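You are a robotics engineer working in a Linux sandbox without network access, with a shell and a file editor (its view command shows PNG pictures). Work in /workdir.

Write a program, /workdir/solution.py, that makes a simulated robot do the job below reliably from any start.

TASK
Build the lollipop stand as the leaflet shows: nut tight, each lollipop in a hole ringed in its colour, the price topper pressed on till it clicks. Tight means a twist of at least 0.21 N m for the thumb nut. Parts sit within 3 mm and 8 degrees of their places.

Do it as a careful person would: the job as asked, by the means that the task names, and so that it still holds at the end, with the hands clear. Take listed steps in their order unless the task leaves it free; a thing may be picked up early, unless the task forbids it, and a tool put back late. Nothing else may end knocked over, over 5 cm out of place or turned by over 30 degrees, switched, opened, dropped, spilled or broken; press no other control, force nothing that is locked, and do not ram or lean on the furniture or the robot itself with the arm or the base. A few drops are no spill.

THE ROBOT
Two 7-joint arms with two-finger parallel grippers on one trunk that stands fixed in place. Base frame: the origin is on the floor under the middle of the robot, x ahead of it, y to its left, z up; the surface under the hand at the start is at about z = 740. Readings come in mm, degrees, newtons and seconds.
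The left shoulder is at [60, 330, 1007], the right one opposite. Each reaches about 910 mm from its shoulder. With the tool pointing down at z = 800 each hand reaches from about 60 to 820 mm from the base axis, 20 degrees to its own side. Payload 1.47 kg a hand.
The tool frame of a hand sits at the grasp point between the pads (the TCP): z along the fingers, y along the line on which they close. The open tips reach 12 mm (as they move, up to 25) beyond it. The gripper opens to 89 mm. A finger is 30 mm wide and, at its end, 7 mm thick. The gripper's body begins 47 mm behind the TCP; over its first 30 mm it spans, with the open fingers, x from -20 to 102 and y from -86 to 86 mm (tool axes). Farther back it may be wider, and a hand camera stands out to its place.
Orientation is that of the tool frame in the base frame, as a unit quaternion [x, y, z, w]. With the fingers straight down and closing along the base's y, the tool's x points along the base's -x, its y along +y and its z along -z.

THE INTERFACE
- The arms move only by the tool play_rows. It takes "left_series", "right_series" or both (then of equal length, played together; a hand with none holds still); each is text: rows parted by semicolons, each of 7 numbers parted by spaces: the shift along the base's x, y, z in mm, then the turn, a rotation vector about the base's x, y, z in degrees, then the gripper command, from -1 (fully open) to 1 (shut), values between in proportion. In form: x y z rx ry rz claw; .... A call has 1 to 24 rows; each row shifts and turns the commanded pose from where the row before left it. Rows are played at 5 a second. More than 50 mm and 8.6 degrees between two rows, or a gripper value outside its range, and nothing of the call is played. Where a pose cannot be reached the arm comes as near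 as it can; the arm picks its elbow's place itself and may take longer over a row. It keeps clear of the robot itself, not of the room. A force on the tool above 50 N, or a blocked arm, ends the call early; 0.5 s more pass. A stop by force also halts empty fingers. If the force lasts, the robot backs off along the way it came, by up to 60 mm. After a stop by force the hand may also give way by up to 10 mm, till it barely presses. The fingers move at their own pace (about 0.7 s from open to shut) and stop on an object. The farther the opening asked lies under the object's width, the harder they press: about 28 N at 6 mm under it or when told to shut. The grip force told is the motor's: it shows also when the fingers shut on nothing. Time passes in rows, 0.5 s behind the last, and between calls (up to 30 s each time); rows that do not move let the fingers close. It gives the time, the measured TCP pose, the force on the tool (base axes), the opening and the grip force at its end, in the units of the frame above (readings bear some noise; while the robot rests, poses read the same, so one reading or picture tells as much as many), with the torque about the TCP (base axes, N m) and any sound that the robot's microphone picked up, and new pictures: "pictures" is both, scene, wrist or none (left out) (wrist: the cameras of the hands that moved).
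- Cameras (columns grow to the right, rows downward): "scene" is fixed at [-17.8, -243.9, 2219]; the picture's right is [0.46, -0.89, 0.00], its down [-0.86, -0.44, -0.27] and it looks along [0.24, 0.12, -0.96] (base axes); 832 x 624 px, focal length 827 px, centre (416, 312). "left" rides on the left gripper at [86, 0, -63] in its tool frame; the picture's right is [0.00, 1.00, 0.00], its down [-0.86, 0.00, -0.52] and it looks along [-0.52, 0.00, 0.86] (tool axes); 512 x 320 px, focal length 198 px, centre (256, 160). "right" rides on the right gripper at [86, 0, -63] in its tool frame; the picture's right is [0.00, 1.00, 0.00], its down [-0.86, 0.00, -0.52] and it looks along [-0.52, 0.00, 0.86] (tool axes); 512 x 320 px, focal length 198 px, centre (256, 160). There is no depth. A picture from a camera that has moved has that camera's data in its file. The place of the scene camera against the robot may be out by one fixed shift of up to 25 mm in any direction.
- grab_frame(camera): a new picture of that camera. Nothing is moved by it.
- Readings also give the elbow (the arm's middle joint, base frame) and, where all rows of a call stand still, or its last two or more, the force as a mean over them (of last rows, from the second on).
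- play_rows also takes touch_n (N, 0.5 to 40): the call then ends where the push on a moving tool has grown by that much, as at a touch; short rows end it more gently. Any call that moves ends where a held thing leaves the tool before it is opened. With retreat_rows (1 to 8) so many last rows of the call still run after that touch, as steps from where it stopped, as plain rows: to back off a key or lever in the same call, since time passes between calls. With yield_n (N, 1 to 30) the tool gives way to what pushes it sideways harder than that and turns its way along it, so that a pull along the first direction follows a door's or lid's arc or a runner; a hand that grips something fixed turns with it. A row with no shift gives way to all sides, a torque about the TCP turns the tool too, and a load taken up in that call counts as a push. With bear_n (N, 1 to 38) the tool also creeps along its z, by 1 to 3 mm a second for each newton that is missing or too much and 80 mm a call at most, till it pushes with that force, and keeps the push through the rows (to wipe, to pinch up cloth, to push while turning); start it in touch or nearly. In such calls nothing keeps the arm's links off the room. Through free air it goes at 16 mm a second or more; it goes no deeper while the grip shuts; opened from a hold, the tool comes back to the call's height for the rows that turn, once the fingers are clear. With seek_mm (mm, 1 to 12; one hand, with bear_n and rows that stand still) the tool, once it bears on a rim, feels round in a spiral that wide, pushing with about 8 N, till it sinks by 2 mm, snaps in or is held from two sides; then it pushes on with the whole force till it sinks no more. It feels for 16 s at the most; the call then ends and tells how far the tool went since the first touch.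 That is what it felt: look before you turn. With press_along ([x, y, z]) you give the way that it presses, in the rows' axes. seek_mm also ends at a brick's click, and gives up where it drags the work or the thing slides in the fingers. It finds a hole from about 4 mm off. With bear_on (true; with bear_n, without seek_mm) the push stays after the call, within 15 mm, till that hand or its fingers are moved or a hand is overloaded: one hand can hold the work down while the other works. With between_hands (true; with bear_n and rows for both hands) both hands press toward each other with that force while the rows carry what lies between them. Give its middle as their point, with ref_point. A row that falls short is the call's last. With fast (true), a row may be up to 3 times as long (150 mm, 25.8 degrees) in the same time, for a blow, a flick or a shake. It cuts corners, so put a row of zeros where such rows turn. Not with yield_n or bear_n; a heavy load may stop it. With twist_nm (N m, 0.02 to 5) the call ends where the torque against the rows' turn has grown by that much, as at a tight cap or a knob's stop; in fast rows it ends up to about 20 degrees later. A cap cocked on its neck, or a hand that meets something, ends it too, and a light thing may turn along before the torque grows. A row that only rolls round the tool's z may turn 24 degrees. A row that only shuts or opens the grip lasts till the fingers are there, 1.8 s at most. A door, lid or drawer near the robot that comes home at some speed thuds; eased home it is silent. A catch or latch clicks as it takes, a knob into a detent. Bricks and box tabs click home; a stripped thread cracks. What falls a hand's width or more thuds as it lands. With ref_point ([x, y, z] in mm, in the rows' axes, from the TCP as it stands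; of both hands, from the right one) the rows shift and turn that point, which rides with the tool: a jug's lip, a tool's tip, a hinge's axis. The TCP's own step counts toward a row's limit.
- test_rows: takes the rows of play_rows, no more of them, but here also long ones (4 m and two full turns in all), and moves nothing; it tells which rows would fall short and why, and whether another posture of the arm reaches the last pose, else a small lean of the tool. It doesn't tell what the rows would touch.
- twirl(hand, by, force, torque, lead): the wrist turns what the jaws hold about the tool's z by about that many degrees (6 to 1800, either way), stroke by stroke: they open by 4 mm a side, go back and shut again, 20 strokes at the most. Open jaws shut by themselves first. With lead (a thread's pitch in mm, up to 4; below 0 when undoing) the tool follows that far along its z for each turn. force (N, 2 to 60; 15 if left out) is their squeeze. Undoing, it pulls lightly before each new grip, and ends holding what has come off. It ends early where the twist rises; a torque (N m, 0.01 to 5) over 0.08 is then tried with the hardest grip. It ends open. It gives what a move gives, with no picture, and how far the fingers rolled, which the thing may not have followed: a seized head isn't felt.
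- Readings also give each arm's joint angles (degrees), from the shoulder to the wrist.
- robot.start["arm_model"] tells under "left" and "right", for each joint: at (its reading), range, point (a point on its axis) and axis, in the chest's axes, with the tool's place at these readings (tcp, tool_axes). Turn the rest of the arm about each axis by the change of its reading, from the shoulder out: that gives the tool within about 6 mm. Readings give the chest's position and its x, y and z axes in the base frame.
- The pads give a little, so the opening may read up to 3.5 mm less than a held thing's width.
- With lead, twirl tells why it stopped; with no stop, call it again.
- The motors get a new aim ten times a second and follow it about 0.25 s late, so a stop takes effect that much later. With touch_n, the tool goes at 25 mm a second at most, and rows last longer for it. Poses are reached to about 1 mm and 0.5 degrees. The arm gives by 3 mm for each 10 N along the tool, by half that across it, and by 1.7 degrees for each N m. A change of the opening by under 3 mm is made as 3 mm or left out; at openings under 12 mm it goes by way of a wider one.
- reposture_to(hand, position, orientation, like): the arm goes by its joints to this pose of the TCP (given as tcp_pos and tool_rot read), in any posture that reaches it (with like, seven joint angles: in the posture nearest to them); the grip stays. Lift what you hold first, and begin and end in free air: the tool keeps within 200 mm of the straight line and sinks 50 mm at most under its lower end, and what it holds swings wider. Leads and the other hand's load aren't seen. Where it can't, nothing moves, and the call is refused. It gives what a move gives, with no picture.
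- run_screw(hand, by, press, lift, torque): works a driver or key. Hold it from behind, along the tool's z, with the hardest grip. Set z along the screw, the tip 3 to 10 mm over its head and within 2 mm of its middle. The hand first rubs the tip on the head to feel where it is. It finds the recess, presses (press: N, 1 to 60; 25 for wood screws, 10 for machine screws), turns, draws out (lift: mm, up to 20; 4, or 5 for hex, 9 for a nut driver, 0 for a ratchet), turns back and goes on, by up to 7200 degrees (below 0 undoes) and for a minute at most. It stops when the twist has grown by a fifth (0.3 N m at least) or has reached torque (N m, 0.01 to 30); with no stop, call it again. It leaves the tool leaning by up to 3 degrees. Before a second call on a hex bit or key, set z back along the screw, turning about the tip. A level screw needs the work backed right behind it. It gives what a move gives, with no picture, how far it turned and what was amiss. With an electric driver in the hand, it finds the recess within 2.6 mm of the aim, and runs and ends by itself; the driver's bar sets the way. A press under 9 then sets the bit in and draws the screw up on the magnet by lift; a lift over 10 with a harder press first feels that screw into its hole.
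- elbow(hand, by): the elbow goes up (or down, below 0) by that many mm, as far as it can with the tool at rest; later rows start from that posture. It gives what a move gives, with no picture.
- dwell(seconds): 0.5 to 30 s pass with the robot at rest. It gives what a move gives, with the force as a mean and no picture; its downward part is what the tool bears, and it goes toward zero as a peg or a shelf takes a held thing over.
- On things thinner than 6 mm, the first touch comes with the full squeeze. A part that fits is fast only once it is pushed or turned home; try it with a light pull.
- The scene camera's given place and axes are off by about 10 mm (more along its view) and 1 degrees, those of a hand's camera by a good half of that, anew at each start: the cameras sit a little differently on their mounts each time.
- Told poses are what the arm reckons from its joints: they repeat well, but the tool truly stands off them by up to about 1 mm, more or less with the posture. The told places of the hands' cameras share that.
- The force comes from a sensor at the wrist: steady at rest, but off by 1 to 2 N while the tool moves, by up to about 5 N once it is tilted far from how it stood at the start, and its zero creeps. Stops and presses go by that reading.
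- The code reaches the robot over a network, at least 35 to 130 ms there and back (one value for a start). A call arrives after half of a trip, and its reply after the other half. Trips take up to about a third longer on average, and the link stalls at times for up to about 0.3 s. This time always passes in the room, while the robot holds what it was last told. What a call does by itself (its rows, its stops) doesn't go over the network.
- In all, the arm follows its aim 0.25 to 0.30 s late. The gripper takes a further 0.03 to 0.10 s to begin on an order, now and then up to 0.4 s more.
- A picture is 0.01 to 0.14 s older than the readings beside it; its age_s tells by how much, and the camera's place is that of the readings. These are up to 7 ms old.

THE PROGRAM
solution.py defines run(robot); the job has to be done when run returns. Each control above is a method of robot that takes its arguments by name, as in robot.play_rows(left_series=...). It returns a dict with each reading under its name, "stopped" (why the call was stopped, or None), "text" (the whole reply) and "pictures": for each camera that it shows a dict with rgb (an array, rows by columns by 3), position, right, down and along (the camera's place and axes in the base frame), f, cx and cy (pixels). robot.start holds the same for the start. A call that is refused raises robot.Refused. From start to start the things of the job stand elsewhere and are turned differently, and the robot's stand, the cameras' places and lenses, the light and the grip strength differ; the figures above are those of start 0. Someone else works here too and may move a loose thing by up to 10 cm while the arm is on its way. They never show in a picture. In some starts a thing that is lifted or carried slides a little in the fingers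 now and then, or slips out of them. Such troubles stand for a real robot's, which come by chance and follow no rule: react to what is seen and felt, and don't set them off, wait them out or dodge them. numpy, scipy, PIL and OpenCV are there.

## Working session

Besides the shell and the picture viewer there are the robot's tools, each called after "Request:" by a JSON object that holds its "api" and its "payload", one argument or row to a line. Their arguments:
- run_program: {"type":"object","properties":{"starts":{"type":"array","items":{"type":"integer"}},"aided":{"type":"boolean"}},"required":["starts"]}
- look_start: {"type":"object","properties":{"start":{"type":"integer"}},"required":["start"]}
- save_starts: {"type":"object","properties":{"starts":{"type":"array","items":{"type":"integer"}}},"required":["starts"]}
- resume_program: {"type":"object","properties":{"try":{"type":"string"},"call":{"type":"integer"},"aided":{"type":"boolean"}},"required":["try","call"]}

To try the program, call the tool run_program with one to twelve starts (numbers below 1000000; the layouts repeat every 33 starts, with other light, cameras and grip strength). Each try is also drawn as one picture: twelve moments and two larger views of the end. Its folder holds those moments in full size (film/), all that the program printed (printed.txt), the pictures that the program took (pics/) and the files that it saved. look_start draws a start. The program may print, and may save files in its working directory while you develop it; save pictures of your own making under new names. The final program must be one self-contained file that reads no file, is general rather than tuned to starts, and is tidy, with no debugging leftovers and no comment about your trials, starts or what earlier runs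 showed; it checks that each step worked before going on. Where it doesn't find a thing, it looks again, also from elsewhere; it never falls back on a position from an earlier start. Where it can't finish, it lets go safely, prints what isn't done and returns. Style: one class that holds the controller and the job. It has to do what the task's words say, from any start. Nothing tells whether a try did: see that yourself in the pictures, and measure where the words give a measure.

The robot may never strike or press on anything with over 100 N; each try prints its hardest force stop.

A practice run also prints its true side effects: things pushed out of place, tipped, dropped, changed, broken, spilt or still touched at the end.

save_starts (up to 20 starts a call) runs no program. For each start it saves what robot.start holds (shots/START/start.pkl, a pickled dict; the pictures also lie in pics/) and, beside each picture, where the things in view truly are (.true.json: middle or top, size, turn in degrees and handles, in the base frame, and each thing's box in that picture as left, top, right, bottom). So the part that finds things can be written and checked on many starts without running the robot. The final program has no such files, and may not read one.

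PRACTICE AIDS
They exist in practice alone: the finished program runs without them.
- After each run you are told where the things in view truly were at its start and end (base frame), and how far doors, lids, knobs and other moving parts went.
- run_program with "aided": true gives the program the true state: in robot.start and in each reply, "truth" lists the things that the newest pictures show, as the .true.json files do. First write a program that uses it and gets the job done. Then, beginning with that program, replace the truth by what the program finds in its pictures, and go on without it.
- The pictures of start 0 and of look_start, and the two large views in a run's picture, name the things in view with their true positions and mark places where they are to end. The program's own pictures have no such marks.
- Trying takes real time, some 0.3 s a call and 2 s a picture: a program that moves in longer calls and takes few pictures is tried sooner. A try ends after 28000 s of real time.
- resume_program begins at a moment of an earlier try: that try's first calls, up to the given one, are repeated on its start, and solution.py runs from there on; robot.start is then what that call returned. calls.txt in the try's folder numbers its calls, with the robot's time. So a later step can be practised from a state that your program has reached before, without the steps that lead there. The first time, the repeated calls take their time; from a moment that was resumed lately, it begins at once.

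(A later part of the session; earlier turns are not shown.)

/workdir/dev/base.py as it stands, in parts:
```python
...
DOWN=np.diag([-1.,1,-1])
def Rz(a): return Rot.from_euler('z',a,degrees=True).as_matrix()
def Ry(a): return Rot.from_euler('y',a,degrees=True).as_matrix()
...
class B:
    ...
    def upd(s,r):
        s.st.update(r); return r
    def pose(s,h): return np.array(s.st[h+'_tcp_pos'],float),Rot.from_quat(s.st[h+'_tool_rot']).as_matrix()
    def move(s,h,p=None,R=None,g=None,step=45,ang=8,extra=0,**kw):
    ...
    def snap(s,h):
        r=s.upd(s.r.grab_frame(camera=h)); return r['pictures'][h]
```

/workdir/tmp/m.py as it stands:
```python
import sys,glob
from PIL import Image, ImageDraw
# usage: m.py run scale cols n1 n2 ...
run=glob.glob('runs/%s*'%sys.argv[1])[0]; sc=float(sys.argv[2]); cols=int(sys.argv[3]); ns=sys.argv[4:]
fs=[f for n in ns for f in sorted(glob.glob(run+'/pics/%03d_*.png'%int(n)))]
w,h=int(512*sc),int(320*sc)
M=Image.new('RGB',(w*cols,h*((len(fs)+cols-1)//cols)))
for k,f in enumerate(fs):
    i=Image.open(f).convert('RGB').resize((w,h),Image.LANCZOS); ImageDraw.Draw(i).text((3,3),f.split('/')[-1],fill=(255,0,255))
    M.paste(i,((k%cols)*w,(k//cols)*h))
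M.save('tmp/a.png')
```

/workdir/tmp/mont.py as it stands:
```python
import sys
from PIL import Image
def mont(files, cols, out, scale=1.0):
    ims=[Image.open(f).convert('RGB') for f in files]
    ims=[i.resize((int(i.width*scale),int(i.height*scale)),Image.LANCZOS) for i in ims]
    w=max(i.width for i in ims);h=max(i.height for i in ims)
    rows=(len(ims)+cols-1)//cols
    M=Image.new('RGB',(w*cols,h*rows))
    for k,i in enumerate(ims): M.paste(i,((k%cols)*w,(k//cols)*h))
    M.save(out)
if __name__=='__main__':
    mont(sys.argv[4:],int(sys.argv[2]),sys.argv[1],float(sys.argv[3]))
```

View /workdir/tmp/b.png

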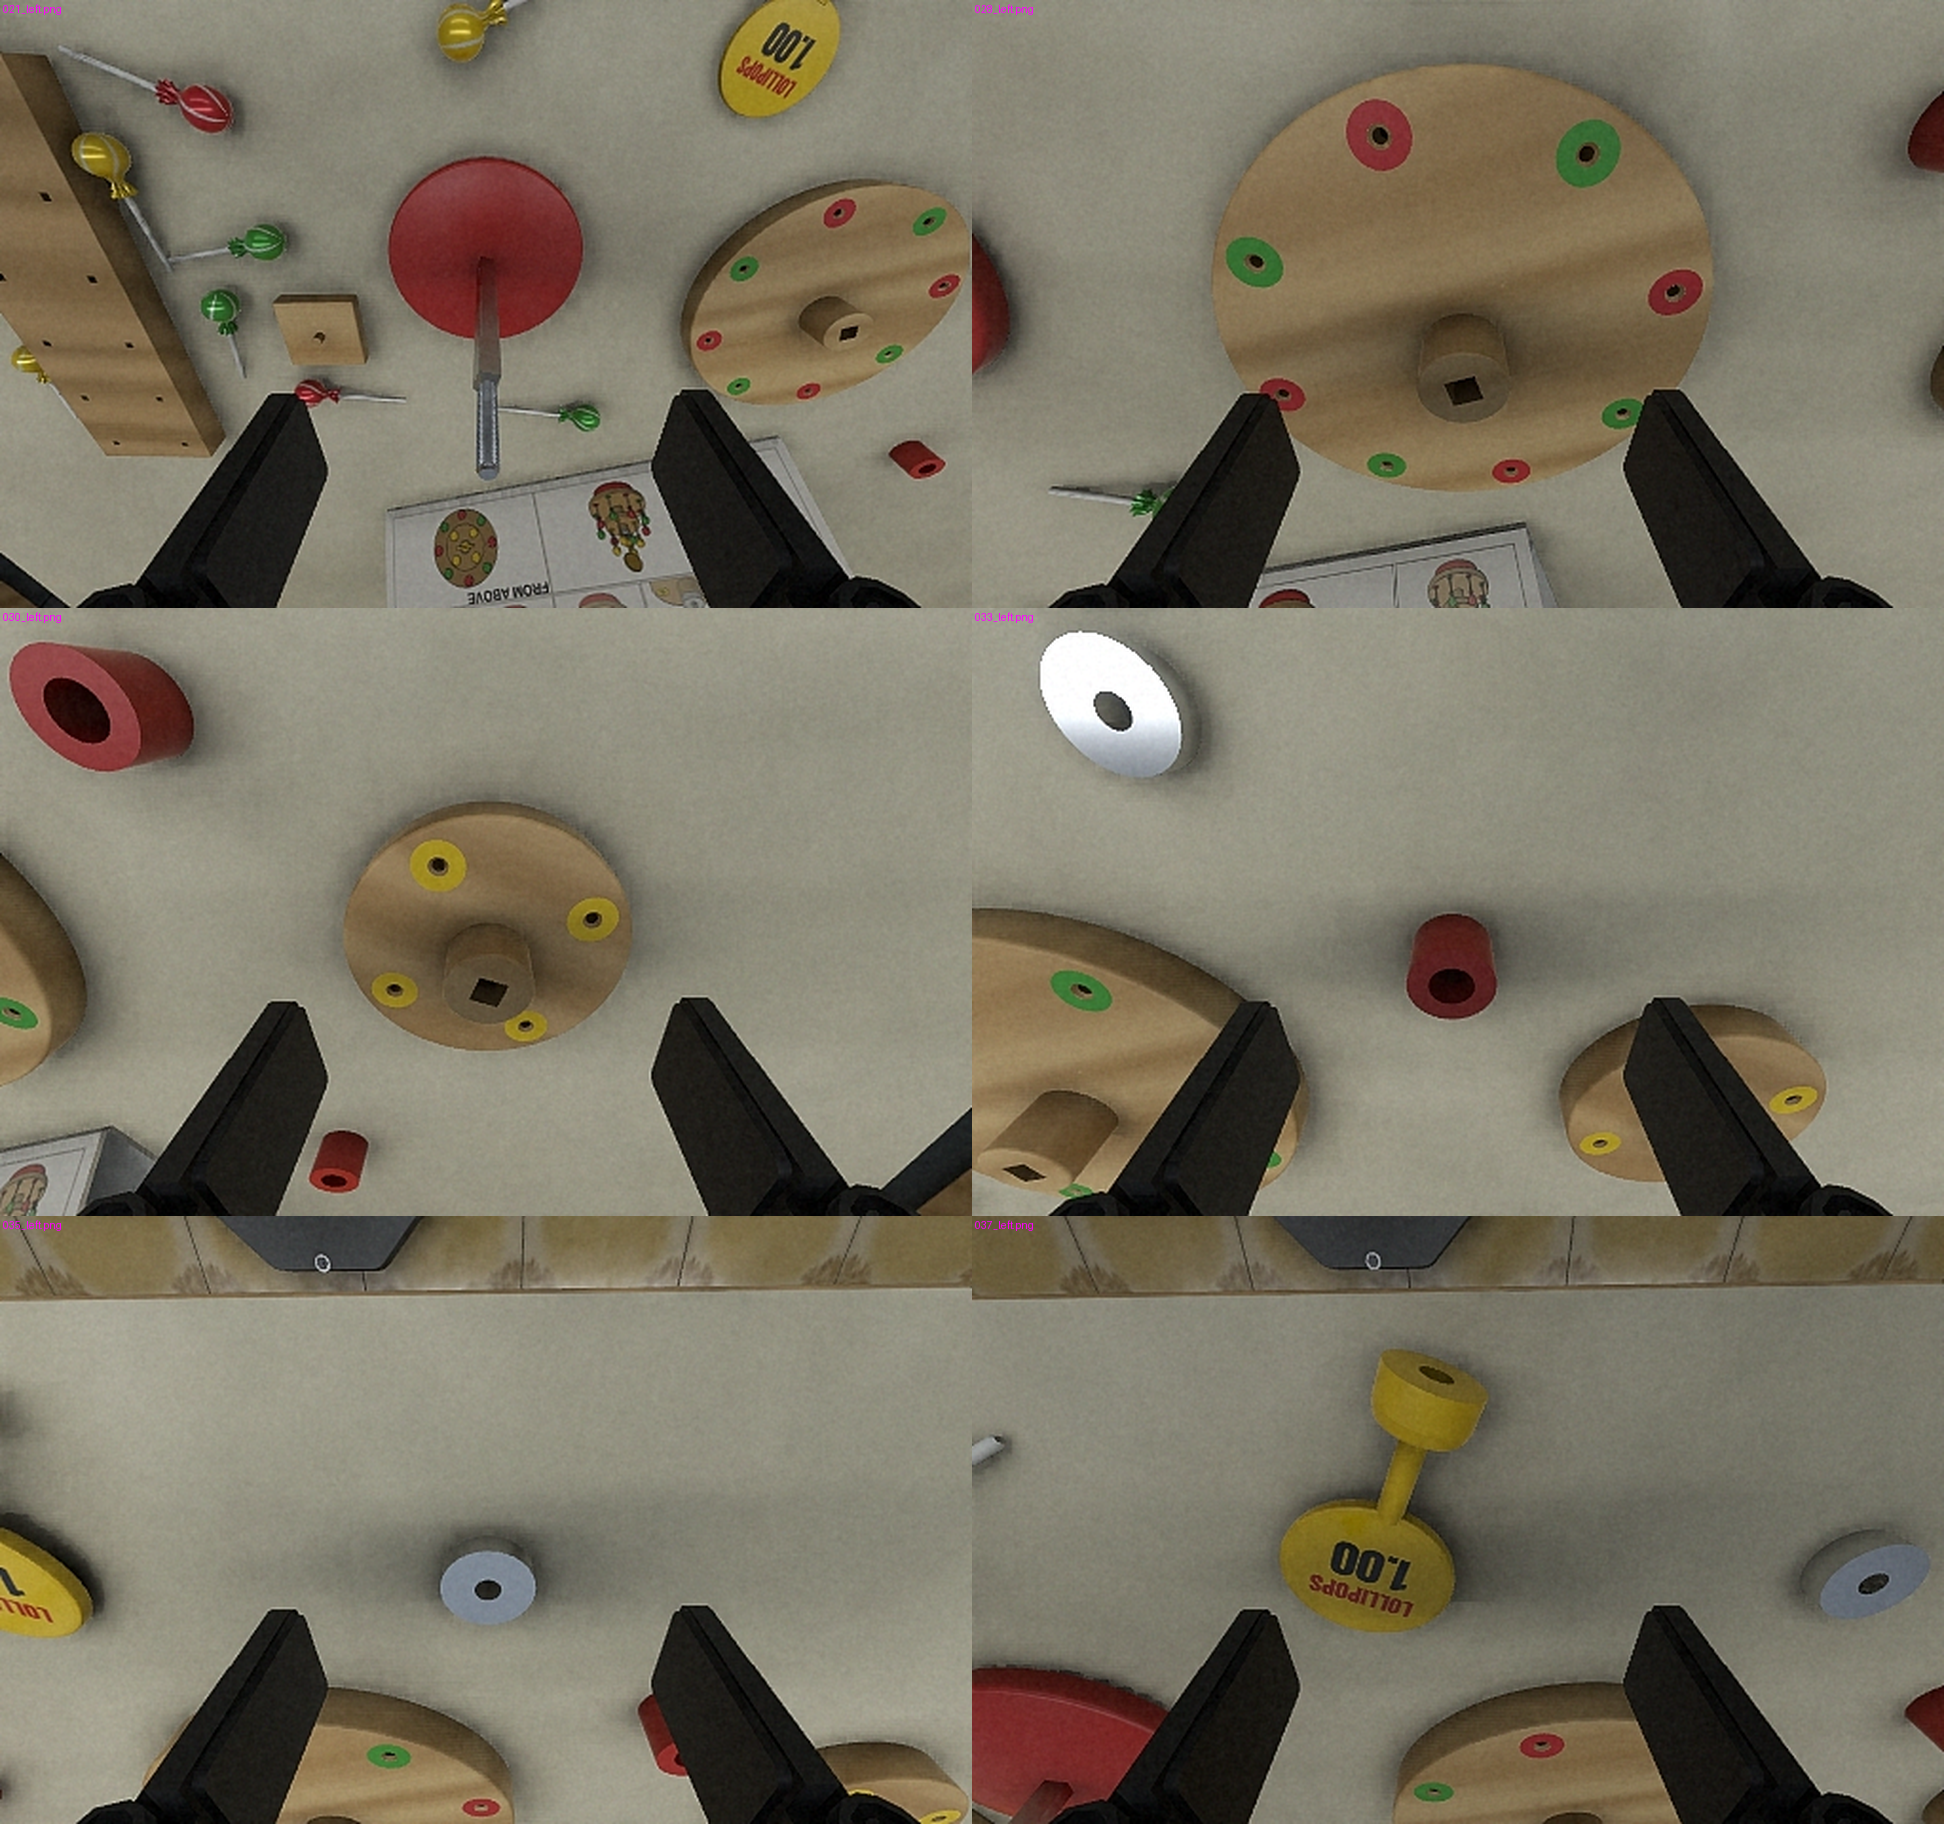

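View /workdir/tmp/a.png

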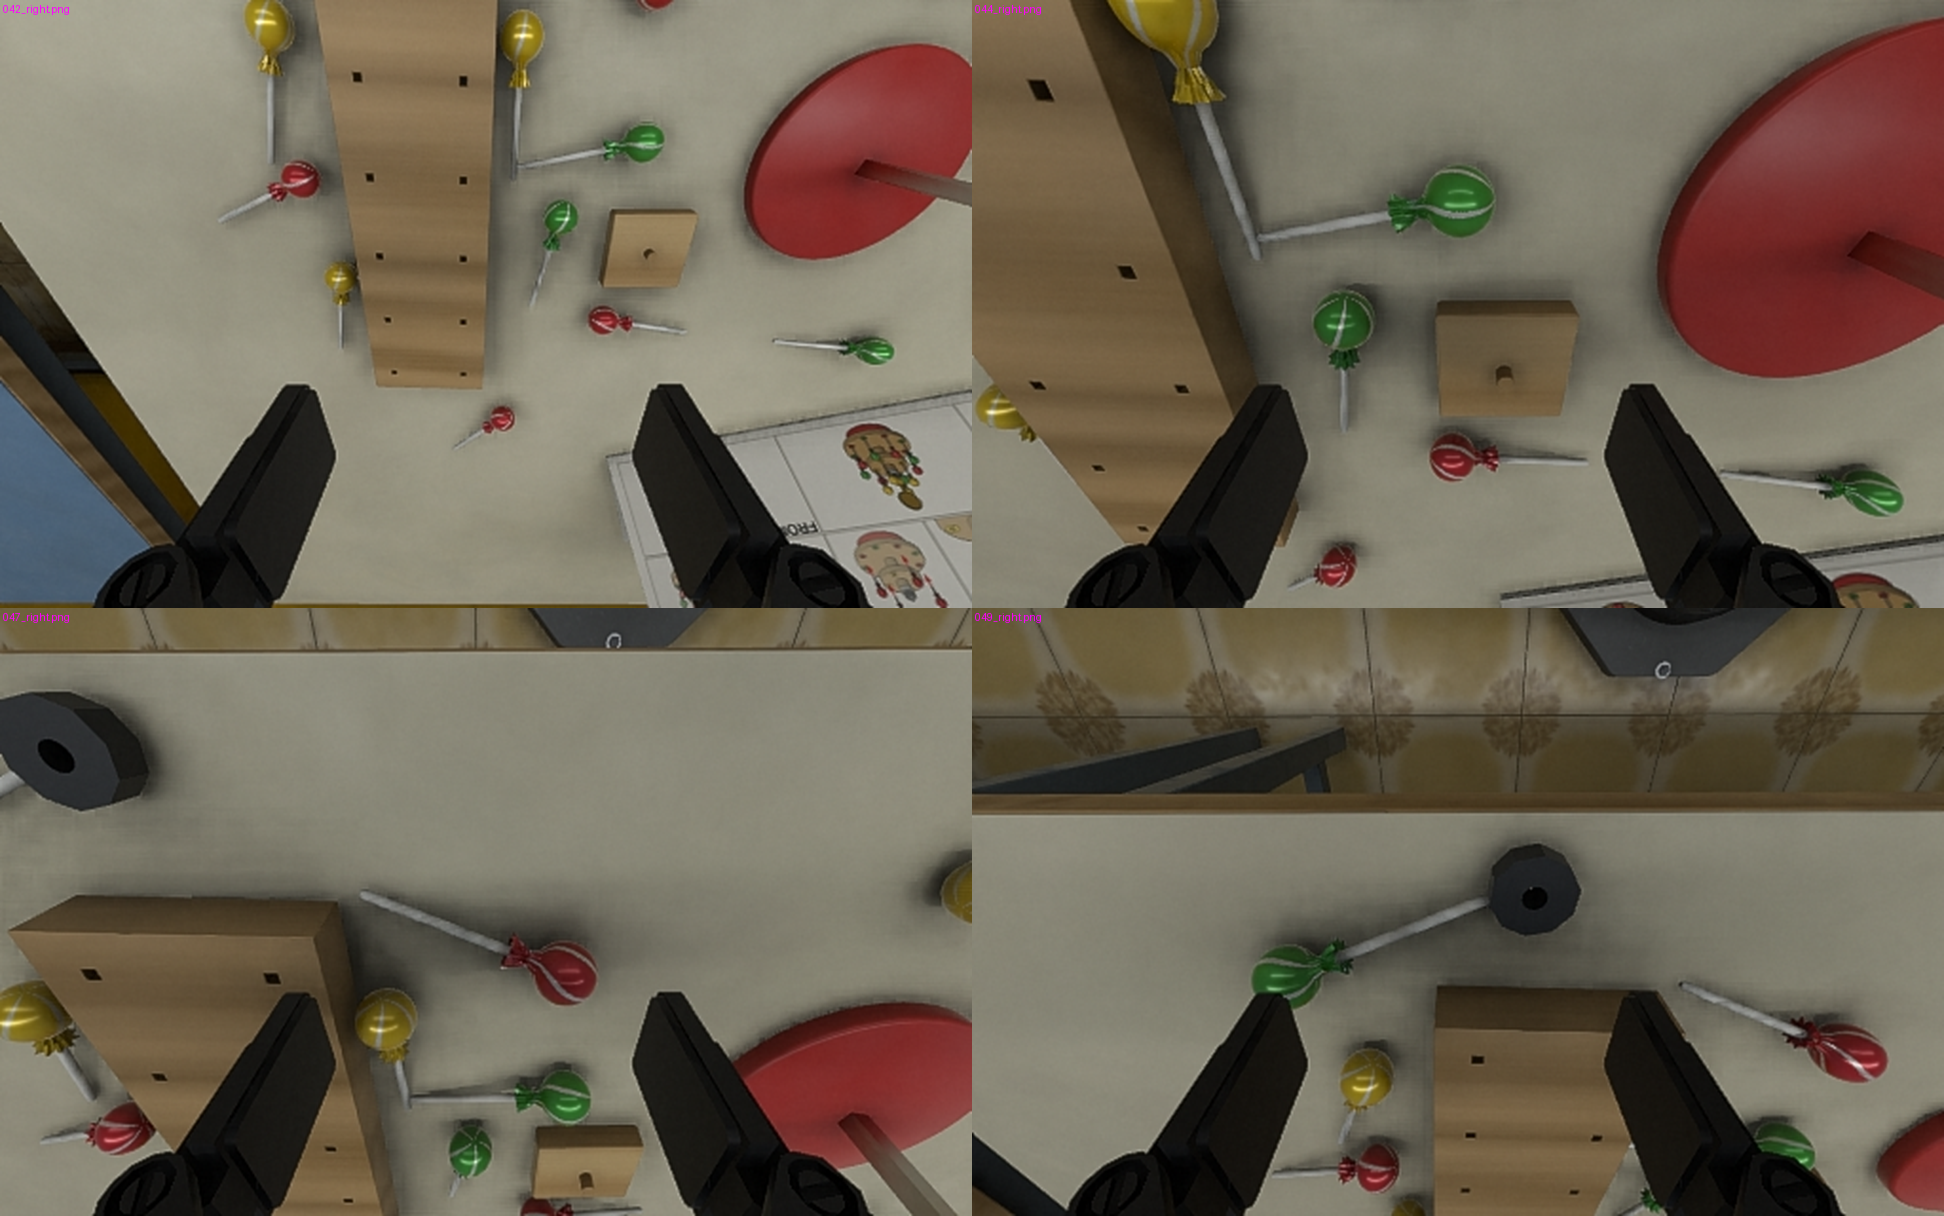

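```bash
cd /workdir
cat > dev/kin.py <<'E'
import numpy as np
from scipy.spatial.transform import Rotation as Rot
def rod(a,t):
    x,y,z=a; c,s=np.cos(t),np.sin(t); C=1-c
    return np.array([[c+x*x*C,x*y*C-z*s,x*z*C+y*s],[y*x*C+z*s,c+y*y*C,y*z*C-x*s],[z*x*C-y*s,z*y*C+x*s,c+z*z*C]])
def rotvec(R):
    return Rot.from_matrix(R).as_rotvec()
class Arm:
    def __init__(s,m,chest):
        s.at=np.radians(m['at']); s.lim=np.radians(m['range']); s.pt=np.array(m['point'])+chest
        s.ax=np.array(m['axis']); s.ax/=np.linalg.norm(s.ax,axis=1)[:,None]
        s.tcp=np.array(m['tcp'])+chest; s.R=Rot.from_matrix(np.array(m['tool_axes']).T).as_matrix()
    def fk(s,q):
        R=np.eye(3); t=np.zeros(3); P=[];A=[]
        for i in range(7):
            P.append(R@s.pt[i]+t); A.append(R@s.ax[i])
            Ri=rod(s.ax[i],q[i]-s.at[i]); t=t+R@(s.pt[i]-Ri@s.pt[i]); R=R@Ri
        return R@s.tcp+t,R@s.R,np.array(P),np.array(A)
    def ik(s,p,R,q,n=40,rest=0.3):
        q=np.array(q,float)
        for k in range(n):
            p0,R0,P,A=s.fk(q)
            e=np.r_[(p-p0)/300,rotvec(R@R0.T)]
            if np.linalg.norm(e)<1e-3 and abs(q[2])<0.02: break
            J=np.vstack([np.cross(A,p0-P).T/300,A.T]); J[:,2]=0
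            dq=J.T@np.linalg.solve(J@J.T+2e-3*np.eye(6),e); dq[2]=-q[2]*rest
            q+=dq*min(1,0.5/np.abs(dq).max())
        return q,np.linalg.norm(e[:3])*300,np.degrees(np.linalg.norm(e[3:]))
E
python3 - <<'E'
import sys; sys.path.insert(0,'dev')
from kin import *; from base import *
import pickle
d=pickle.load(open('shots/0/start.pkl','rb'))
np.set_printoptions(precision=1,suppress=True,linewidth=150)
for h,sg in (('left',1),('right',-1)):
    a=Arm(d['arm_model'][h],np.array(d['chest position']))
    print(h,a.fk(np.zeros(7))[0],a.fk(np.zeros(7))[1].round(2).tolist(),'\n',a.fk(np.zeros(7))[2].tolist().__class__, np.round(a.fk(np.zeros(7))[2]).tolist(),np.round(a.fk(np.zeros(7))[3],2).tolist())
a=Arm(d['arm_model']['left'],np.array(d['chest position']))
for tilt in (0,15,25,35,45):
    for r in range(600,950,5):
        q,e,er=a.ik(np.array([60+r,330,765]),Ry(-tilt)@Rz(180)@DOWN,np.radians([0,40,0,110,0,60,0]),100)
        if e>1: break
        ql=q
    print(tilt,r-5,np.degrees(ql))
import json
for s in range(33):
    T=json.load(open(f'shots/{s}/pics/000_scene.true.json'))['things']
    o=[]
    for x in T:
        c=np.array(x['centre']); dl=np.hypot(c[0]-60,c[1]-330); dr=np.hypot(c[0]-60,c[1]+330)
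        if ('lolli' in x['name'] and dr>650) or ('lolli' not in x['name'] and 'foot' not in x['name'] and dl>650) or ('foot' in x['name'] and max(dl,dr)>650): o.append('%s L%d R%d'%(x['name'][:7],dl,dr))
    print(s,o)
E
```

```text
left [ -41.   330.1 1889.3] [[-1.0, 0.0, -0.0], [-0.0, -1.0, 0.0], [-0.0, 0.0, 1.0]] 
 <class 'list'> [[60.0, 330.0, 1007.0], [60.0, 330.0, 1007.0], [60.0, 330.0, 1300.0], [113.0, 330.0, 1300.0], [35.0, 330.0, 1642.0], [35.0, 330.0, 1642.0], [-41.0, 330.0, 1739.0]] [[0.0, 0.0, -1.0], [-0.0, 1.0, 0.0], [-0.0, 0.0, -1.0], [-0.0, 1.0, -0.0], [0.0, -0.0, -1.0], [-0.0, 1.0, -0.0], [0.0, -0.0, -1.0]]
right [ -41.  -330.  1889.4] [[-1.0, 0.0, 0.0], [-0.0, -1.0, -0.0], [0.0, -0.0, 1.0]] 
 <class 'list'> [[60.0, -330.0, 1007.0], [60.0, -330.0, 1007.0], [60.0, -330.0, 1300.0], [112.0, -330.0, 1300.0], [35.0, -330.0, 1643.0], [35.0, -330.0, 1643.0], [-41.0, -330.0, 1740.0]] [[0.0, 0.0, 1.0], [0.0, 1.0, 0.0], [0.0, -0.0, 1.0], [-0.0, 1.0, 0.0], [0.0, -0.0, 1.0], [-0.0, 1.0, 0.0], [0.0, -0.0, 1.0]]
0 725 [ 0.  77.9  0.  25.8  0.  76.3  0. ]
15 785 [ 0.  78.6  0.  29.1  0.  57.3  0. ]
25 820 [ 0.  82.3  0.  26.7  0.  46.1 -0. ]
35 845 [ 0.  81.9  0.  32.8  0.  30.3 -0. ]
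45 865 [ 0.  87.4  0.  28.9  0.  18.7 -0. ]
0 ['red lol L928 R675', 'green l L650 R654']
1 []
2 ['green l L783 R661', 'green l L947 R657']
3 ['spacer L819 R1038', 'red lol L973 R716', 'green l L893 R662', 'yellow  L869 R671']
4 ['spacer L759 R997', 'red lol L1012 R652', 'red lol L1013 R702']
5 ['stand f L512 R656', 'green l L798 R668']
6 ['stand f L681 R607', 'red lol L1086 R697']
7 ['large t L716 R1037']
8 ['spacer L724 R1149', 'green l L606 R667']
9 ['stand f L497 R718', 'green l L752 R687']
10 ['red lol L645 R655', 'yellow  L933 R670']
11 []
12 ['small t L710 R1016', 'spacer L651 R1071']
13 ['stand f L670 R589', 'small t L734 R964', 'red lol L1060 R702']
14 ['spacer L700 R1035']
15 ['spacer L753 R1024', 'red lol L895 R699', 'green l L835 R654', 'yellow  L732 R672']
16 []
17 ['spacer L731 R1050', 'red lol L727 R705', 'green l L732 R736', 'yellow  L743 R656']
18 ['stand f L495 R746', 'spacer L710 R1025', 'red lol L632 R706']
19 ['stand f L461 R678', 'green l L609 R719']
20 ['red lol L1004 R654']
21 ['red lol L878 R654']
22 []
23 ['red lol L666 R689', 'green l L803 R707']
24 ['red lol L779 R651', 'red lol L849 R705']
25 ['large t L706 R1178', 'red lol L655 R779']
26 ['red lol L836 R668']
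27 ['stand f L554 R672', 'red lol L748 R677']
28 ['red lol L622 R693']
29 ['large t L676 R1073', 'collar L746 R985', 'red lol L1001 R699', 'green l L1009 R671', 'green l L804 R723', 'yellow  L941 R688']
30 ['spacer L689 R1008']
31 ['stand f L486 R710', 'spacer L657 R1158']
32 ['stand f L555 R749', 'red lol L849 R768', 'green l L865 R731', 'green l L899 R651', 'yellow  L871 R660']
```

```bash
cd /workdir; cat >> dev/base.py <<'E'
    def log(s,h,tag=''):
        print(tag,h,s.st[h+'_tcp_pos'],s.st[h+'_joint angles'],'gap',s.st[h+'_finger_gap'],'F',s.st[h+'_ft_force'],s.st['stopped'])
    def shot(s,h,tag=''):
        p=s.snap(h); s.n+=1
        rec=dict(p); rec['st']={k:v for k,v in s.st.items() if k not in('pictures','truth','arm_model')}; rec['tag']=tag; rec['hand']=h
        pickle.dump(rec,open('shot%03d.pkl'%s.n,'wb')); return p
    def turn(s,h,p,tilt,az,yaw,g=None,**kw):
        # go via unwrapped yaw (kept in s.yaw)
        if not hasattr(s,'o'): s.o={'left':np.zeros(3),'right':np.zeros(3)}
        o1=np.array([tilt*np.cos(np.radians(az)),tilt*np.sin(np.radians(az)),yaw]); o0=s.o[h]; s.o[h]=o1
        p0,R0=s.pose(h); p=p0 if p is None else np.array(p,float)
        if g is not None: s.grip[h]=g
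        n=max(1,int(np.ceil(max(np.linalg.norm(p-p0)/45,np.abs(o1-o0).sum()/8))))
        rows=[];Rp=R0
        for k in range(1,n+1):
            R=ori(*(o0+(o1-o0)*k/n)); w=Rot.from_matrix(R@Rp.T).as_rotvec(degrees=True); Rp=R
            w*=min(1,8.55/max(1e-9,np.linalg.norm(w)))
            rows.append('%.3f %.3f %.3f %.3f %.3f %.3f %.3f'%(*((p-p0)/n),*w,s.grip[h]))
        while rows:
            r=s.upd(s.r.play_rows(**{h+'_series':';'.join(rows[:24])},**kw)); rows=rows[24:]
            if r['stopped']: print('stopped',r['stopped']); break
        return r
def ori(tx,ty,yaw):
    return Rot.from_rotvec([ty,-tx,0],degrees=True).as_matrix()@Rz(yaw)@DOWN
E
cat > solution.py <<'E'
import sys, os
sys.path.insert(0,'/workdir/dev')
from base import *
def run(robot):
    b=B(robot)
    T=np.array([512,197,756.])
    def aim(h,tilt,az,yaw,dist):
        R=ori(tilt*np.cos(np.radians(az)),tilt*np.sin(np.radians(az)),yaw)
        p=T-R@np.array([-0.515,0,0.857])*dist-R@np.array([86,0,-63.])
        b.turn(h,p,tilt,az,yaw); b.log(h); b.shot(h,'cal')
    b.turn('left',[500,250,1000],0,0,0)
    for tilt,az,yaw,dist in [(0,0,0,260),(25,200,20,200),(0,0,60,220),(20,270,90,300),(0,0,120,230),(25,0,180,200),(0,0,180,330),(0,0,240,230),(15,90,270,230)]:
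        aim('left',tilt,az,yaw,dist)
    b.turn('left',[500,250,1000],0,0,180)
    b.turn('left',[400,500,1050],0,0,180)
    b.turn('right',[500,100,1050],0,0,60)
    for tilt,az,yaw,dist in [(0,0,80,260),(20,270,110,230),(0,0,150,240),(25,50,230,200),(0,0,230,330),(10,90,290,260),(10,90,340,280)]:
        aim('right',tilt,az,yaw,dist)
    b.turn('right',[400,-150,1080],0,0,230)
    b.turn('right',[400,-150,1080],59,90,90); b.log('right')
    # camera of right: 
    p,R=b.pose('right'); cam=p+R@np.array([86,0,-63.]); print(cam)
    b.turn('left',[400,300,1000],0,0,180)
    b.turn('left',[400,-30,960],0,0,180); b.log('left')
    for yaw in (180,90,270):
        for g in (-1,0.33,0.78,1):
            b.turn('left',None,0,0,yaw,g); b.move('left',extra=4); b.log('left'); b.shot('right','grip')
            if yaw==180: b.shot('left','fing')
    b.turn('left',[400,30,930],0,0,180,0.33); b.shot('right','grip'); b.snap('scene')
E
```

```text
(no output)
```

Request:
{"api": "run_program", "payload": {
  "starts": [0]
}}

```text
start 0: the program ran to its end; ended at 108 s after 84 calls; force stops 0; side effects: none; picture: runs/006_start0/film.png
truly, at the start (base frame, mm): stand foot middle [470.0, -52.0, 828.0], turned 165.0 degrees; large tier middle [512.0, 197.0, 761.0], turned -73.0 degrees; small tier middle [522.0, 471.0, 759.0], turned 68.0 degrees; spacer middle [688.0, 376.0, 751.0], turned 69.0 degrees; spacer middle [437.0, 363.0, 751.0], turned -77.0 degrees; collar middle [356.0, 278.0, 744.0], turned 1.0 degrees; red lollipop middle [489.0, -458.0, 748.0], turned -156.0 degrees; red lollipop middle [361.0, -241.0, 748.0], turned 159.0 degrees; red lollipop middle [599.0, -170.0, 748.0], turned -14.0 degrees; red lollipop middle [735.0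, -308.0, 748.0], turned -131.0 degrees; green lollipop middle [461.0, -234.0, 748.0], turned -168.0 degrees; green lollipop middle [537.0, -255.0, 748.0], turned -101.0 degrees; green lollipop middle [317.0, -412.0, 751.0], turned 23.0 degrees; green lollipop middle [623.0, 4.0, 748.0], turned 178.0 degrees; yellow lollipop middle [325.0, -32.0, 748.0], turned -126.0 degrees; yellow lollipop middle [583.0, -423.0, 748.0], turned -104.0 degrees
truly, at the end (base frame, mm): stand foot middle [470.0, -52.0, 828.0], turned 165.0 degrees; large tier middle [512.0, 197.0, 761.0], turned -73.0 degrees; small tier middle [522.0, 471.0, 759.0], turned 68.0 degrees; spacer middle [688.0, 376.0, 751.0], turned 69.0 degrees; spacer middle [437.0, 363.0, 751.0], turned -77.0 degrees; collar middle [356.0, 278.0, 744.0], turned 1.0 degrees; red lollipop middle [361.0, -241.0, 748.0], turned 159.0 degrees; red lollipop middle [735.0, -308.0, 748.0], turned -131.0 degrees; green lollipop middle [461.0, -234.0, 748.0], turned -168.0 degrees; green lollipop middle [537.0, -255.0, 748.0], turned -101.0 degrees; green lollipop middle [317.0, -412.0, 751.0], turned 23.0 degrees; green lollipop middle [623.0, 4.0, 748.0], turned 178.0 degrees; yellow lollipop middle [325.0, -32.0, 748.0], turned -126.0 degrees; yellow lollipop middle [424.0, -434.0, 748.0], turned -110.0 degrees; yellow lollipop middle [433.0, -281.0, 748.0], turned -92.0 degrees; thumb nut middle [295.0, -354.0, 747.0], turned 11.0 degrees
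.8 F [0.2, 0.2, 0.5] None
 left [528.7, 225.0, 890.3] [40.7, 8.2, -29.0, 121.6, 5.4, 51.3, 68.5] gap 88.8 F [0.2, 0.1, 0.0] None
 left [511.9, 194.0, 893.8] [50.5, 10.5, -29.2, 118.2, -10.3, 58.4, 117.6] gap 88.8 F [0.1, 0.0, 0.3] None
 right [503.3, 149.5, 916.9] [-102.7, -51.2, 126.7, 66.8, 39.5, 79.7, 129.0] gap 88.8 F [-0.1, -0.2, 0.3] None
 right [511.7, 176.3, 904.5] [-121.5, -68.6, 138.4, 23.7, 31.8, 98.8, 128.9] gap 88.8 F [0.4, -0.7, -0.4] None
 right [510.5, 175.7, 903.6] [-121.9, -68.8, 139.3, 23.2, 31.1, 99.2, 128.5] gap 88.8 F [-0.1, -0.1, 0.1] None
 right [492.0, 174.2, 861.7] [-92.3, -37.2, 140.3, 105.6, 33.2, 18.9, 35.1] gap 88.8 F [0.7, -0.1, -0.7] None
 right [552.6, 242.2, 952.6] [-124.7, -67.0, 156.8, 20.1, 15.6, 81.2, 42.6] gap 88.8 F [0.5, 0.1, -0.2] None
 right [495.1, 213.9, 922.4] [-111.3, -37.7, 151.8, 81.3, 38.1, 51.6, -39.3] gap 88.8 F [0.4, -0.4, -0.2] None
 right [456.9, 186.0, 932.8] [-111.0, -32.9, 151.2, 84.5, 37.1, 61.5, -89.9] gap 88.8 F [0.2, -0.3, -0.1] None
 right [400.5, -149.9, 1080.0] [-130.3, 33.7, 138.8, 137.4, 37.2, 64.5, 97.8] gap 88.8 F [1.5, -0.9, -0.6] None
[ 384.86382713 -250.20214738 1047.44252268]
 left [399.9, -29.0, 959.7] [52.3, 5.2, -6.1, 112.0, 0.9, 62.9, 46.0] gap 88.8 F [-0.1, 0.4, 0.1] None
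 left [400.1, -28.7, 959.6] [52.4, 5.1, -6.0, 112.2, 0.3, 62.7, 46.0] gap 88.8 F [0.0, 0.0, 0.2] None
 left [400.6, -29.9, 959.5] [52.3, 5.4, -6.0, 111.8, 0.9, 62.9, 46.0] gap 29.7 F [0.2, 0.1, 0.2] None
 left [400.5, -30.0, 959.5] [52.4, 5.3, -5.9, 112.0, 0.3, 62.7, 46.5] gap 9.6 F [0.1, 0.1, 0.2] None
 left [400.6, -29.9, 959.6] [52.2, 5.4, -6.0, 111.8, 0.9, 62.9, 45.5] gap 0.0 F [0.3, 0.0, 0.2] None
 left [401.0, -29.1, 959.6] [47.2, 5.1, -0.7, 112.1, 0.1, 62.6, -43.1] gap 88.8 F [0.1, 0.2, 0.1] None
 left [400.5, -29.4, 959.6] [47.2, 5.1, -0.6, 112.2, 0.1, 62.6, -43.6] gap 29.7 F [0.0, 0.2, -0.2] None
 left [400.5, -29.4, 959.6] [47.2, 5.1, -0.6, 112.2, 0.1, 62.6, -43.6] gap 9.3 F [0.1, 0.0, 0.1] None
 left [400.5, -29.5, 959.6] [47.2, 5.5, -0.6, 111.6, -0.1, 63.2, -43.5] gap 0.0 F [0.1, 0.1, -0.2] None
 left [400.8, -29.2, 959.8] [50.7, 5.5, -4.2, 111.5, 0.2, 63.3, 136.5] gap 88.8 F [-0.1, 0.1, 0.4] None
 left [400.8, -29.2, 959.7] [50.6, 5.0, -4.2, 112.2, 0.3, 62.5, 136.4] gap 29.7 F [0.0, 0.4, 0.1] None
 left [400.9, -29.2, 959.8] [50.5, 5.2, -4.3, 112.1, 0.8, 62.7, 135.9] gap 9.3 F [-0.1, 0.0, 0.4] None
 left [400.8, -29.1, 959.8] [50.7, 5.5, -4.2, 111.5, 0.1, 63.3, 136.5] gap 0.0 F [0.1, 0.4, 0.0] None
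```

```bash
cd /workdir; head -18 runs/006_start0/printed.txt | cut -c1-150; ls runs/006_start0/pics | grep png | tr '\n' ' '
```

```text
 left [464.7, 197.0, 915.7] [26.5, -4.8, -8.2, 131.1, -0.9, 53.6, -161.0] gap 88.8 F [-0.1, 0.1, 0.2] None
 left [539.6, 208.0, 861.2] [17.8, 28.8, -11.0, 95.2, 16.8, 79.6, -159.6] gap 88.8 F [0.2, -0.5, 0.3] None
 left [498.5, 172.7, 881.5] [34.0, 5.8, -14.5, 125.2, 1.8, 49.4, -101.6] gap 88.8 F [0.2, 0.4, -0.1] None
 left [512.5, 199.1, 961.9] [27.2, -1.6, -19.4, 121.9, 23.2, 58.8, -94.1] gap 88.8 F [0.1, 0.2, 0.2] None
 left [528.0, 169.5, 889.9] [34.0, 10.1, -15.5, 118.4, 2.9, 51.9, -43.1] gap 88.8 F [-0.1, 0.0, 0.2] None
 left [481.0, 196.8, 860.8] [28.9, -5.3, -13.6, 151.0, -36.7, 12.2, 49.8] gap 88.8 F [-0.1, -0.2, 0.6] None
 left [595.8, 197.2, 976.2] [34.9, 16.7, -24.1, 95.8, 6.9, 69.0, 9.3] gap 88.8 F [0.2, 0.2, 0.5] None
 left [528.7, 225.0, 890.3] [40.7, 8.2, -29.0, 121.6, 5.4, 51.3, 68.5] gap 88.8 F [0.2, 0.1, 0.0] None
 left [511.9, 194.0, 893.8] [50.5, 10.5, -29.2, 118.2, -10.3, 58.4, 117.6] gap 88.8 F [0.1, 0.0, 0.3] None
 right [503.3, 149.5, 916.9] [-102.7, -51.2, 126.7, 66.8, 39.5, 79.7, 129.0] gap 88.8 F [-0.1, -0.2, 0.3] None
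 right [511.7, 176.3, 904.5] [-121.5, -68.6, 138.4, 23.7, 31.8, 98.8, 128.9] gap 88.8 F [0.4, -0.7, -0.4] None
 right [510.5, 175.7, 903.6] [-121.9, -68.8, 139.3, 23.2, 31.1, 99.2, 128.5] gap 88.8 F [-0.1, -0.1, 0.1] None
 right [492.0, 174.2, 861.7] [-92.3, -37.2, 140.3, 105.6, 33.2, 18.9, 35.1] gap 88.8 F [0.7, -0.1, -0.7] None
 right [552.6, 242.2, 952.6] [-124.7, -67.0, 156.8, 20.1, 15.6, 81.2, 42.6] gap 88.8 F [0.5, 0.1, -0.2] None
 right [495.1, 213.9, 922.4] [-111.3, -37.7, 151.8, 81.3, 38.1, 51.6, -39.3] gap 88.8 F [0.4, -0.4, -0.2] None
 right [456.9, 186.0, 932.8] [-111.0, -32.9, 151.2, 84.5, 37.1, 61.5, -89.9] gap 88.8 F [0.2, -0.3, -0.1] None
 right [400.5, -149.9, 1080.0] [-130.3, 33.7, 138.8, 137.4, 37.2, 64.5, 97.8] gap 88.8 F [1.5, -0.9, -0.6] None
[ 384.86382713 -250.20214738 1047.44252268]
000_left.png 000_right.png 000_scene.png 003_left.png 006_left.png 008_left.png 010_left.png 013_left.png 015_left.png 018_left.png 020_left.png 023_left.png 030_right.png 032_right.png 034_right.png 037_right.png 039_right.png 041_right.png 044_right.png 054_right.png 055_left.png 059_right.png 060_left.png 063_right.png 064_left.png 068_right.png 069_left.png 072_right.png 076_right.png 079_right.png 083_right.png 087_right.png 090_right.png 094_right.png 097_right.png 100_right.png 101_scene.png 
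```

```bash
cd /workdir; python3 - <<'E'
from PIL import Image, ImageDraw
P='runs/006_start0/pics/'
M=Image.new('RGB',(2000,1500))
ns=['054','059','063','068','072','076','087','090']
for k,n in enumerate(ns):
    i=Image.open(P+n+'_right.png').rotate(180).crop((156,0,356,300)).resize((500,750),Image.LANCZOS)
    M.paste(i,((k%4)*500,(k//4)*750))
M.save('tmp/a.png')
E
```

```text
(no output)
```

View /workdir/tmp/a.png

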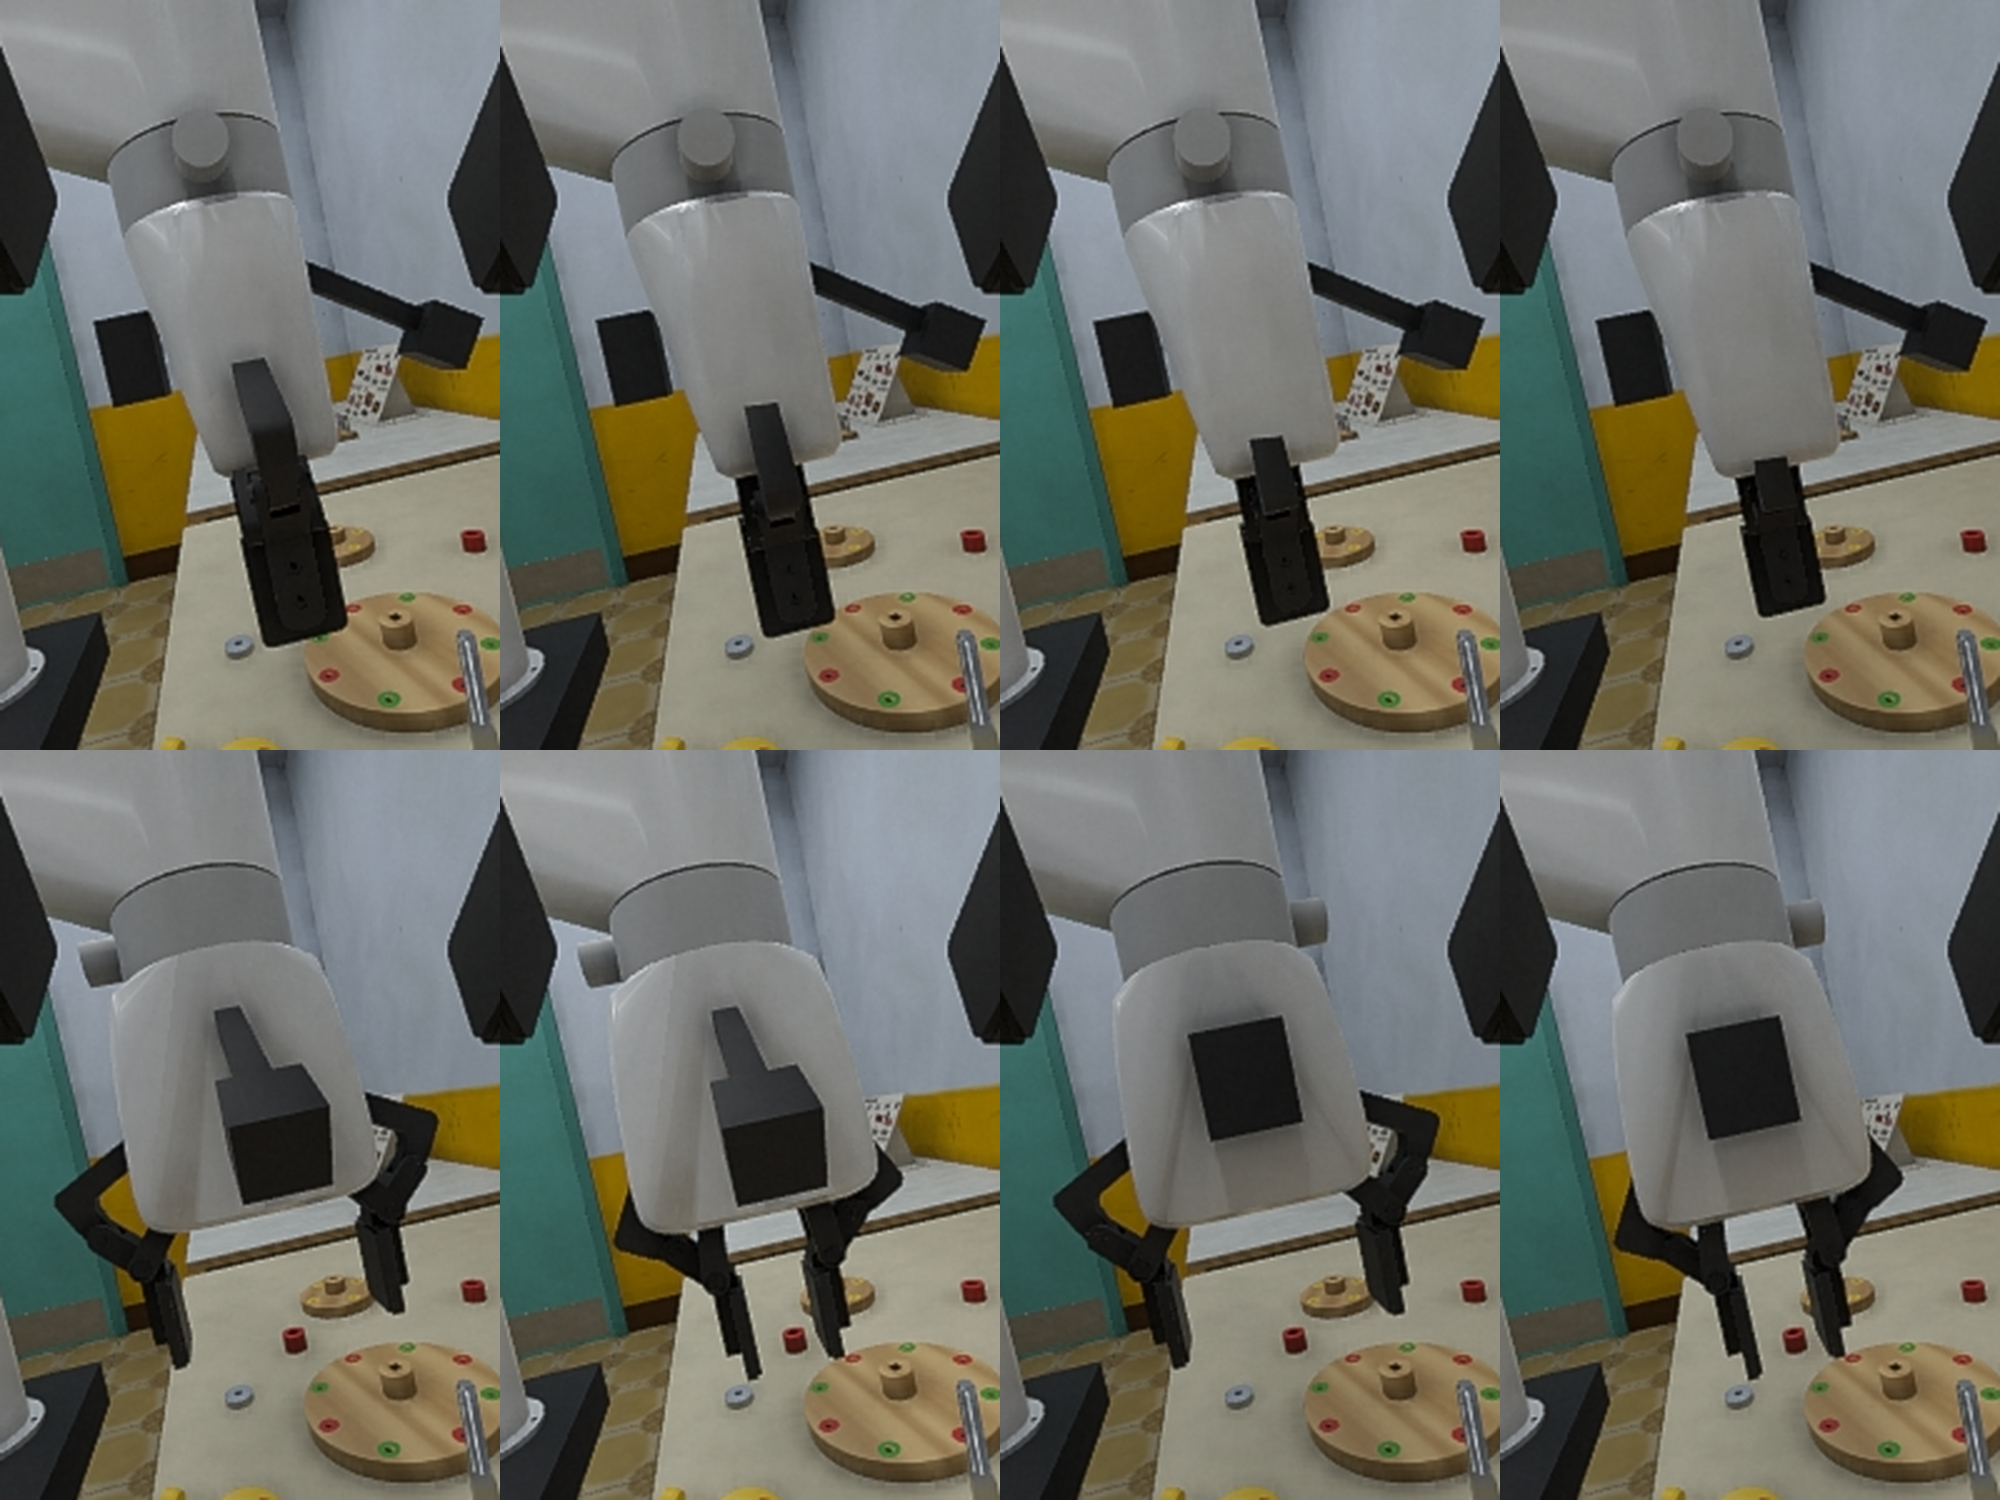

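```bash
cd /workdir; cat > dev/vis.py <<'E'
import numpy as np, cv2, pickle
from scipy.spatial.transform import Rotation as Rot
def camR(p): return Rot.from_matrix(np.array([p['right'],p['down'],p['along']]).T).as_matrix()
def proj(p,X):
    c=(np.asarray(X,float)-p['position'])@camR(p); return np.stack([p['cx']+p['f']*c[...,0]/c[...,2],p['cy']+p['f']*c[...,1]/c[...,2]],-1)
def rect(p,o,u,v,ur,vr,s):
    U,V=np.meshgrid(np.arange(ur[0],ur[1],1/s),np.arange(vr[0],vr[1],1/s))
    q=proj(p,o+U[...,None]*u+V[...,None]*v).astype(np.float32)-0.5
    im=cv2.remap(p['rgb'],q[...,0],q[...,1],cv2.INTER_CUBIC)
    return im
def grid(im,ur,vr,s,step=10):
    im=im.copy(); o=im.copy()
    for a in range(int(np.ceil(ur[0]/step))*step,ur[1],step):
        x=int((a-ur[0])*s); cv2.line(o,(x,0),(x,im.shape[0]),(255,0,255) if a%50==0 else (0,255,255),1)
    for a in range(int(np.ceil(vr[0]/step))*step,vr[1],step):
        y=int((a-vr[0])*s); cv2.line(o,(0,y),(im.shape[1],y),(255,0,255) if a%50==0 else (0,255,255),1)
    im=cv2.addWeighted(im,0.7,o,0.3,0)
    for a in range(int(np.ceil(ur[0]/50))*50,ur[1],50): cv2.putText(im,str(a),(int((a-ur[0])*s),12),0,0.45,(255,0,0),1)
    for a in range(int(np.ceil(vr[0]/50))*50,vr[1],50): cv2.putText(im,str(a),(0,int((a-vr[0])*s)),0,0.45,(255,0,0),1)
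    return im
def save(f,im): cv2.imwrite(f,im[...,::-1])
E
python3 - <<'E'
import sys; sys.path.insert(0,'dev')
from vis import *
import glob
S=[pickle.load(open(f,'rb')) for f in sorted(glob.glob('runs/006_start0/shot*.pkl'))]
G=[s for s in S if s['tag']=='grip']
out=[]
for k,ax,rg in ((1,0,(-70,120)),(8,1,(-95,95)),(9,1,(-95,95))):
    p=G[k]; o=np.array(p['st']['left_tcp_pos']); R=Rot.from_quat(p['st']['left_tool_rot']).as_matrix()
    print((p['position']-o)@R)
    im=rect(p,o,R[:,ax],R[:,2],rg,(-190,40),3.4); im=(255*(im/255.)**0.6).astype(np.uint8)
    out.append(grid(im,rg,(-190,40),3.4))
save('tmp/a.png',np.hstack(out))
E
python3 tmp/mont.py tmp/b.png 4 0.95 shots/{3,4,6,7,8,9,11,13,16,18,22,26,27,29,31,32}/pics/000_right.png
```

```text
[-16.19153245 221.14310314 -87.09467383]
[-220.95523361  -16.03724147  -88.84144094]
[-221.80187814  -15.83419772  -86.86204599]
```

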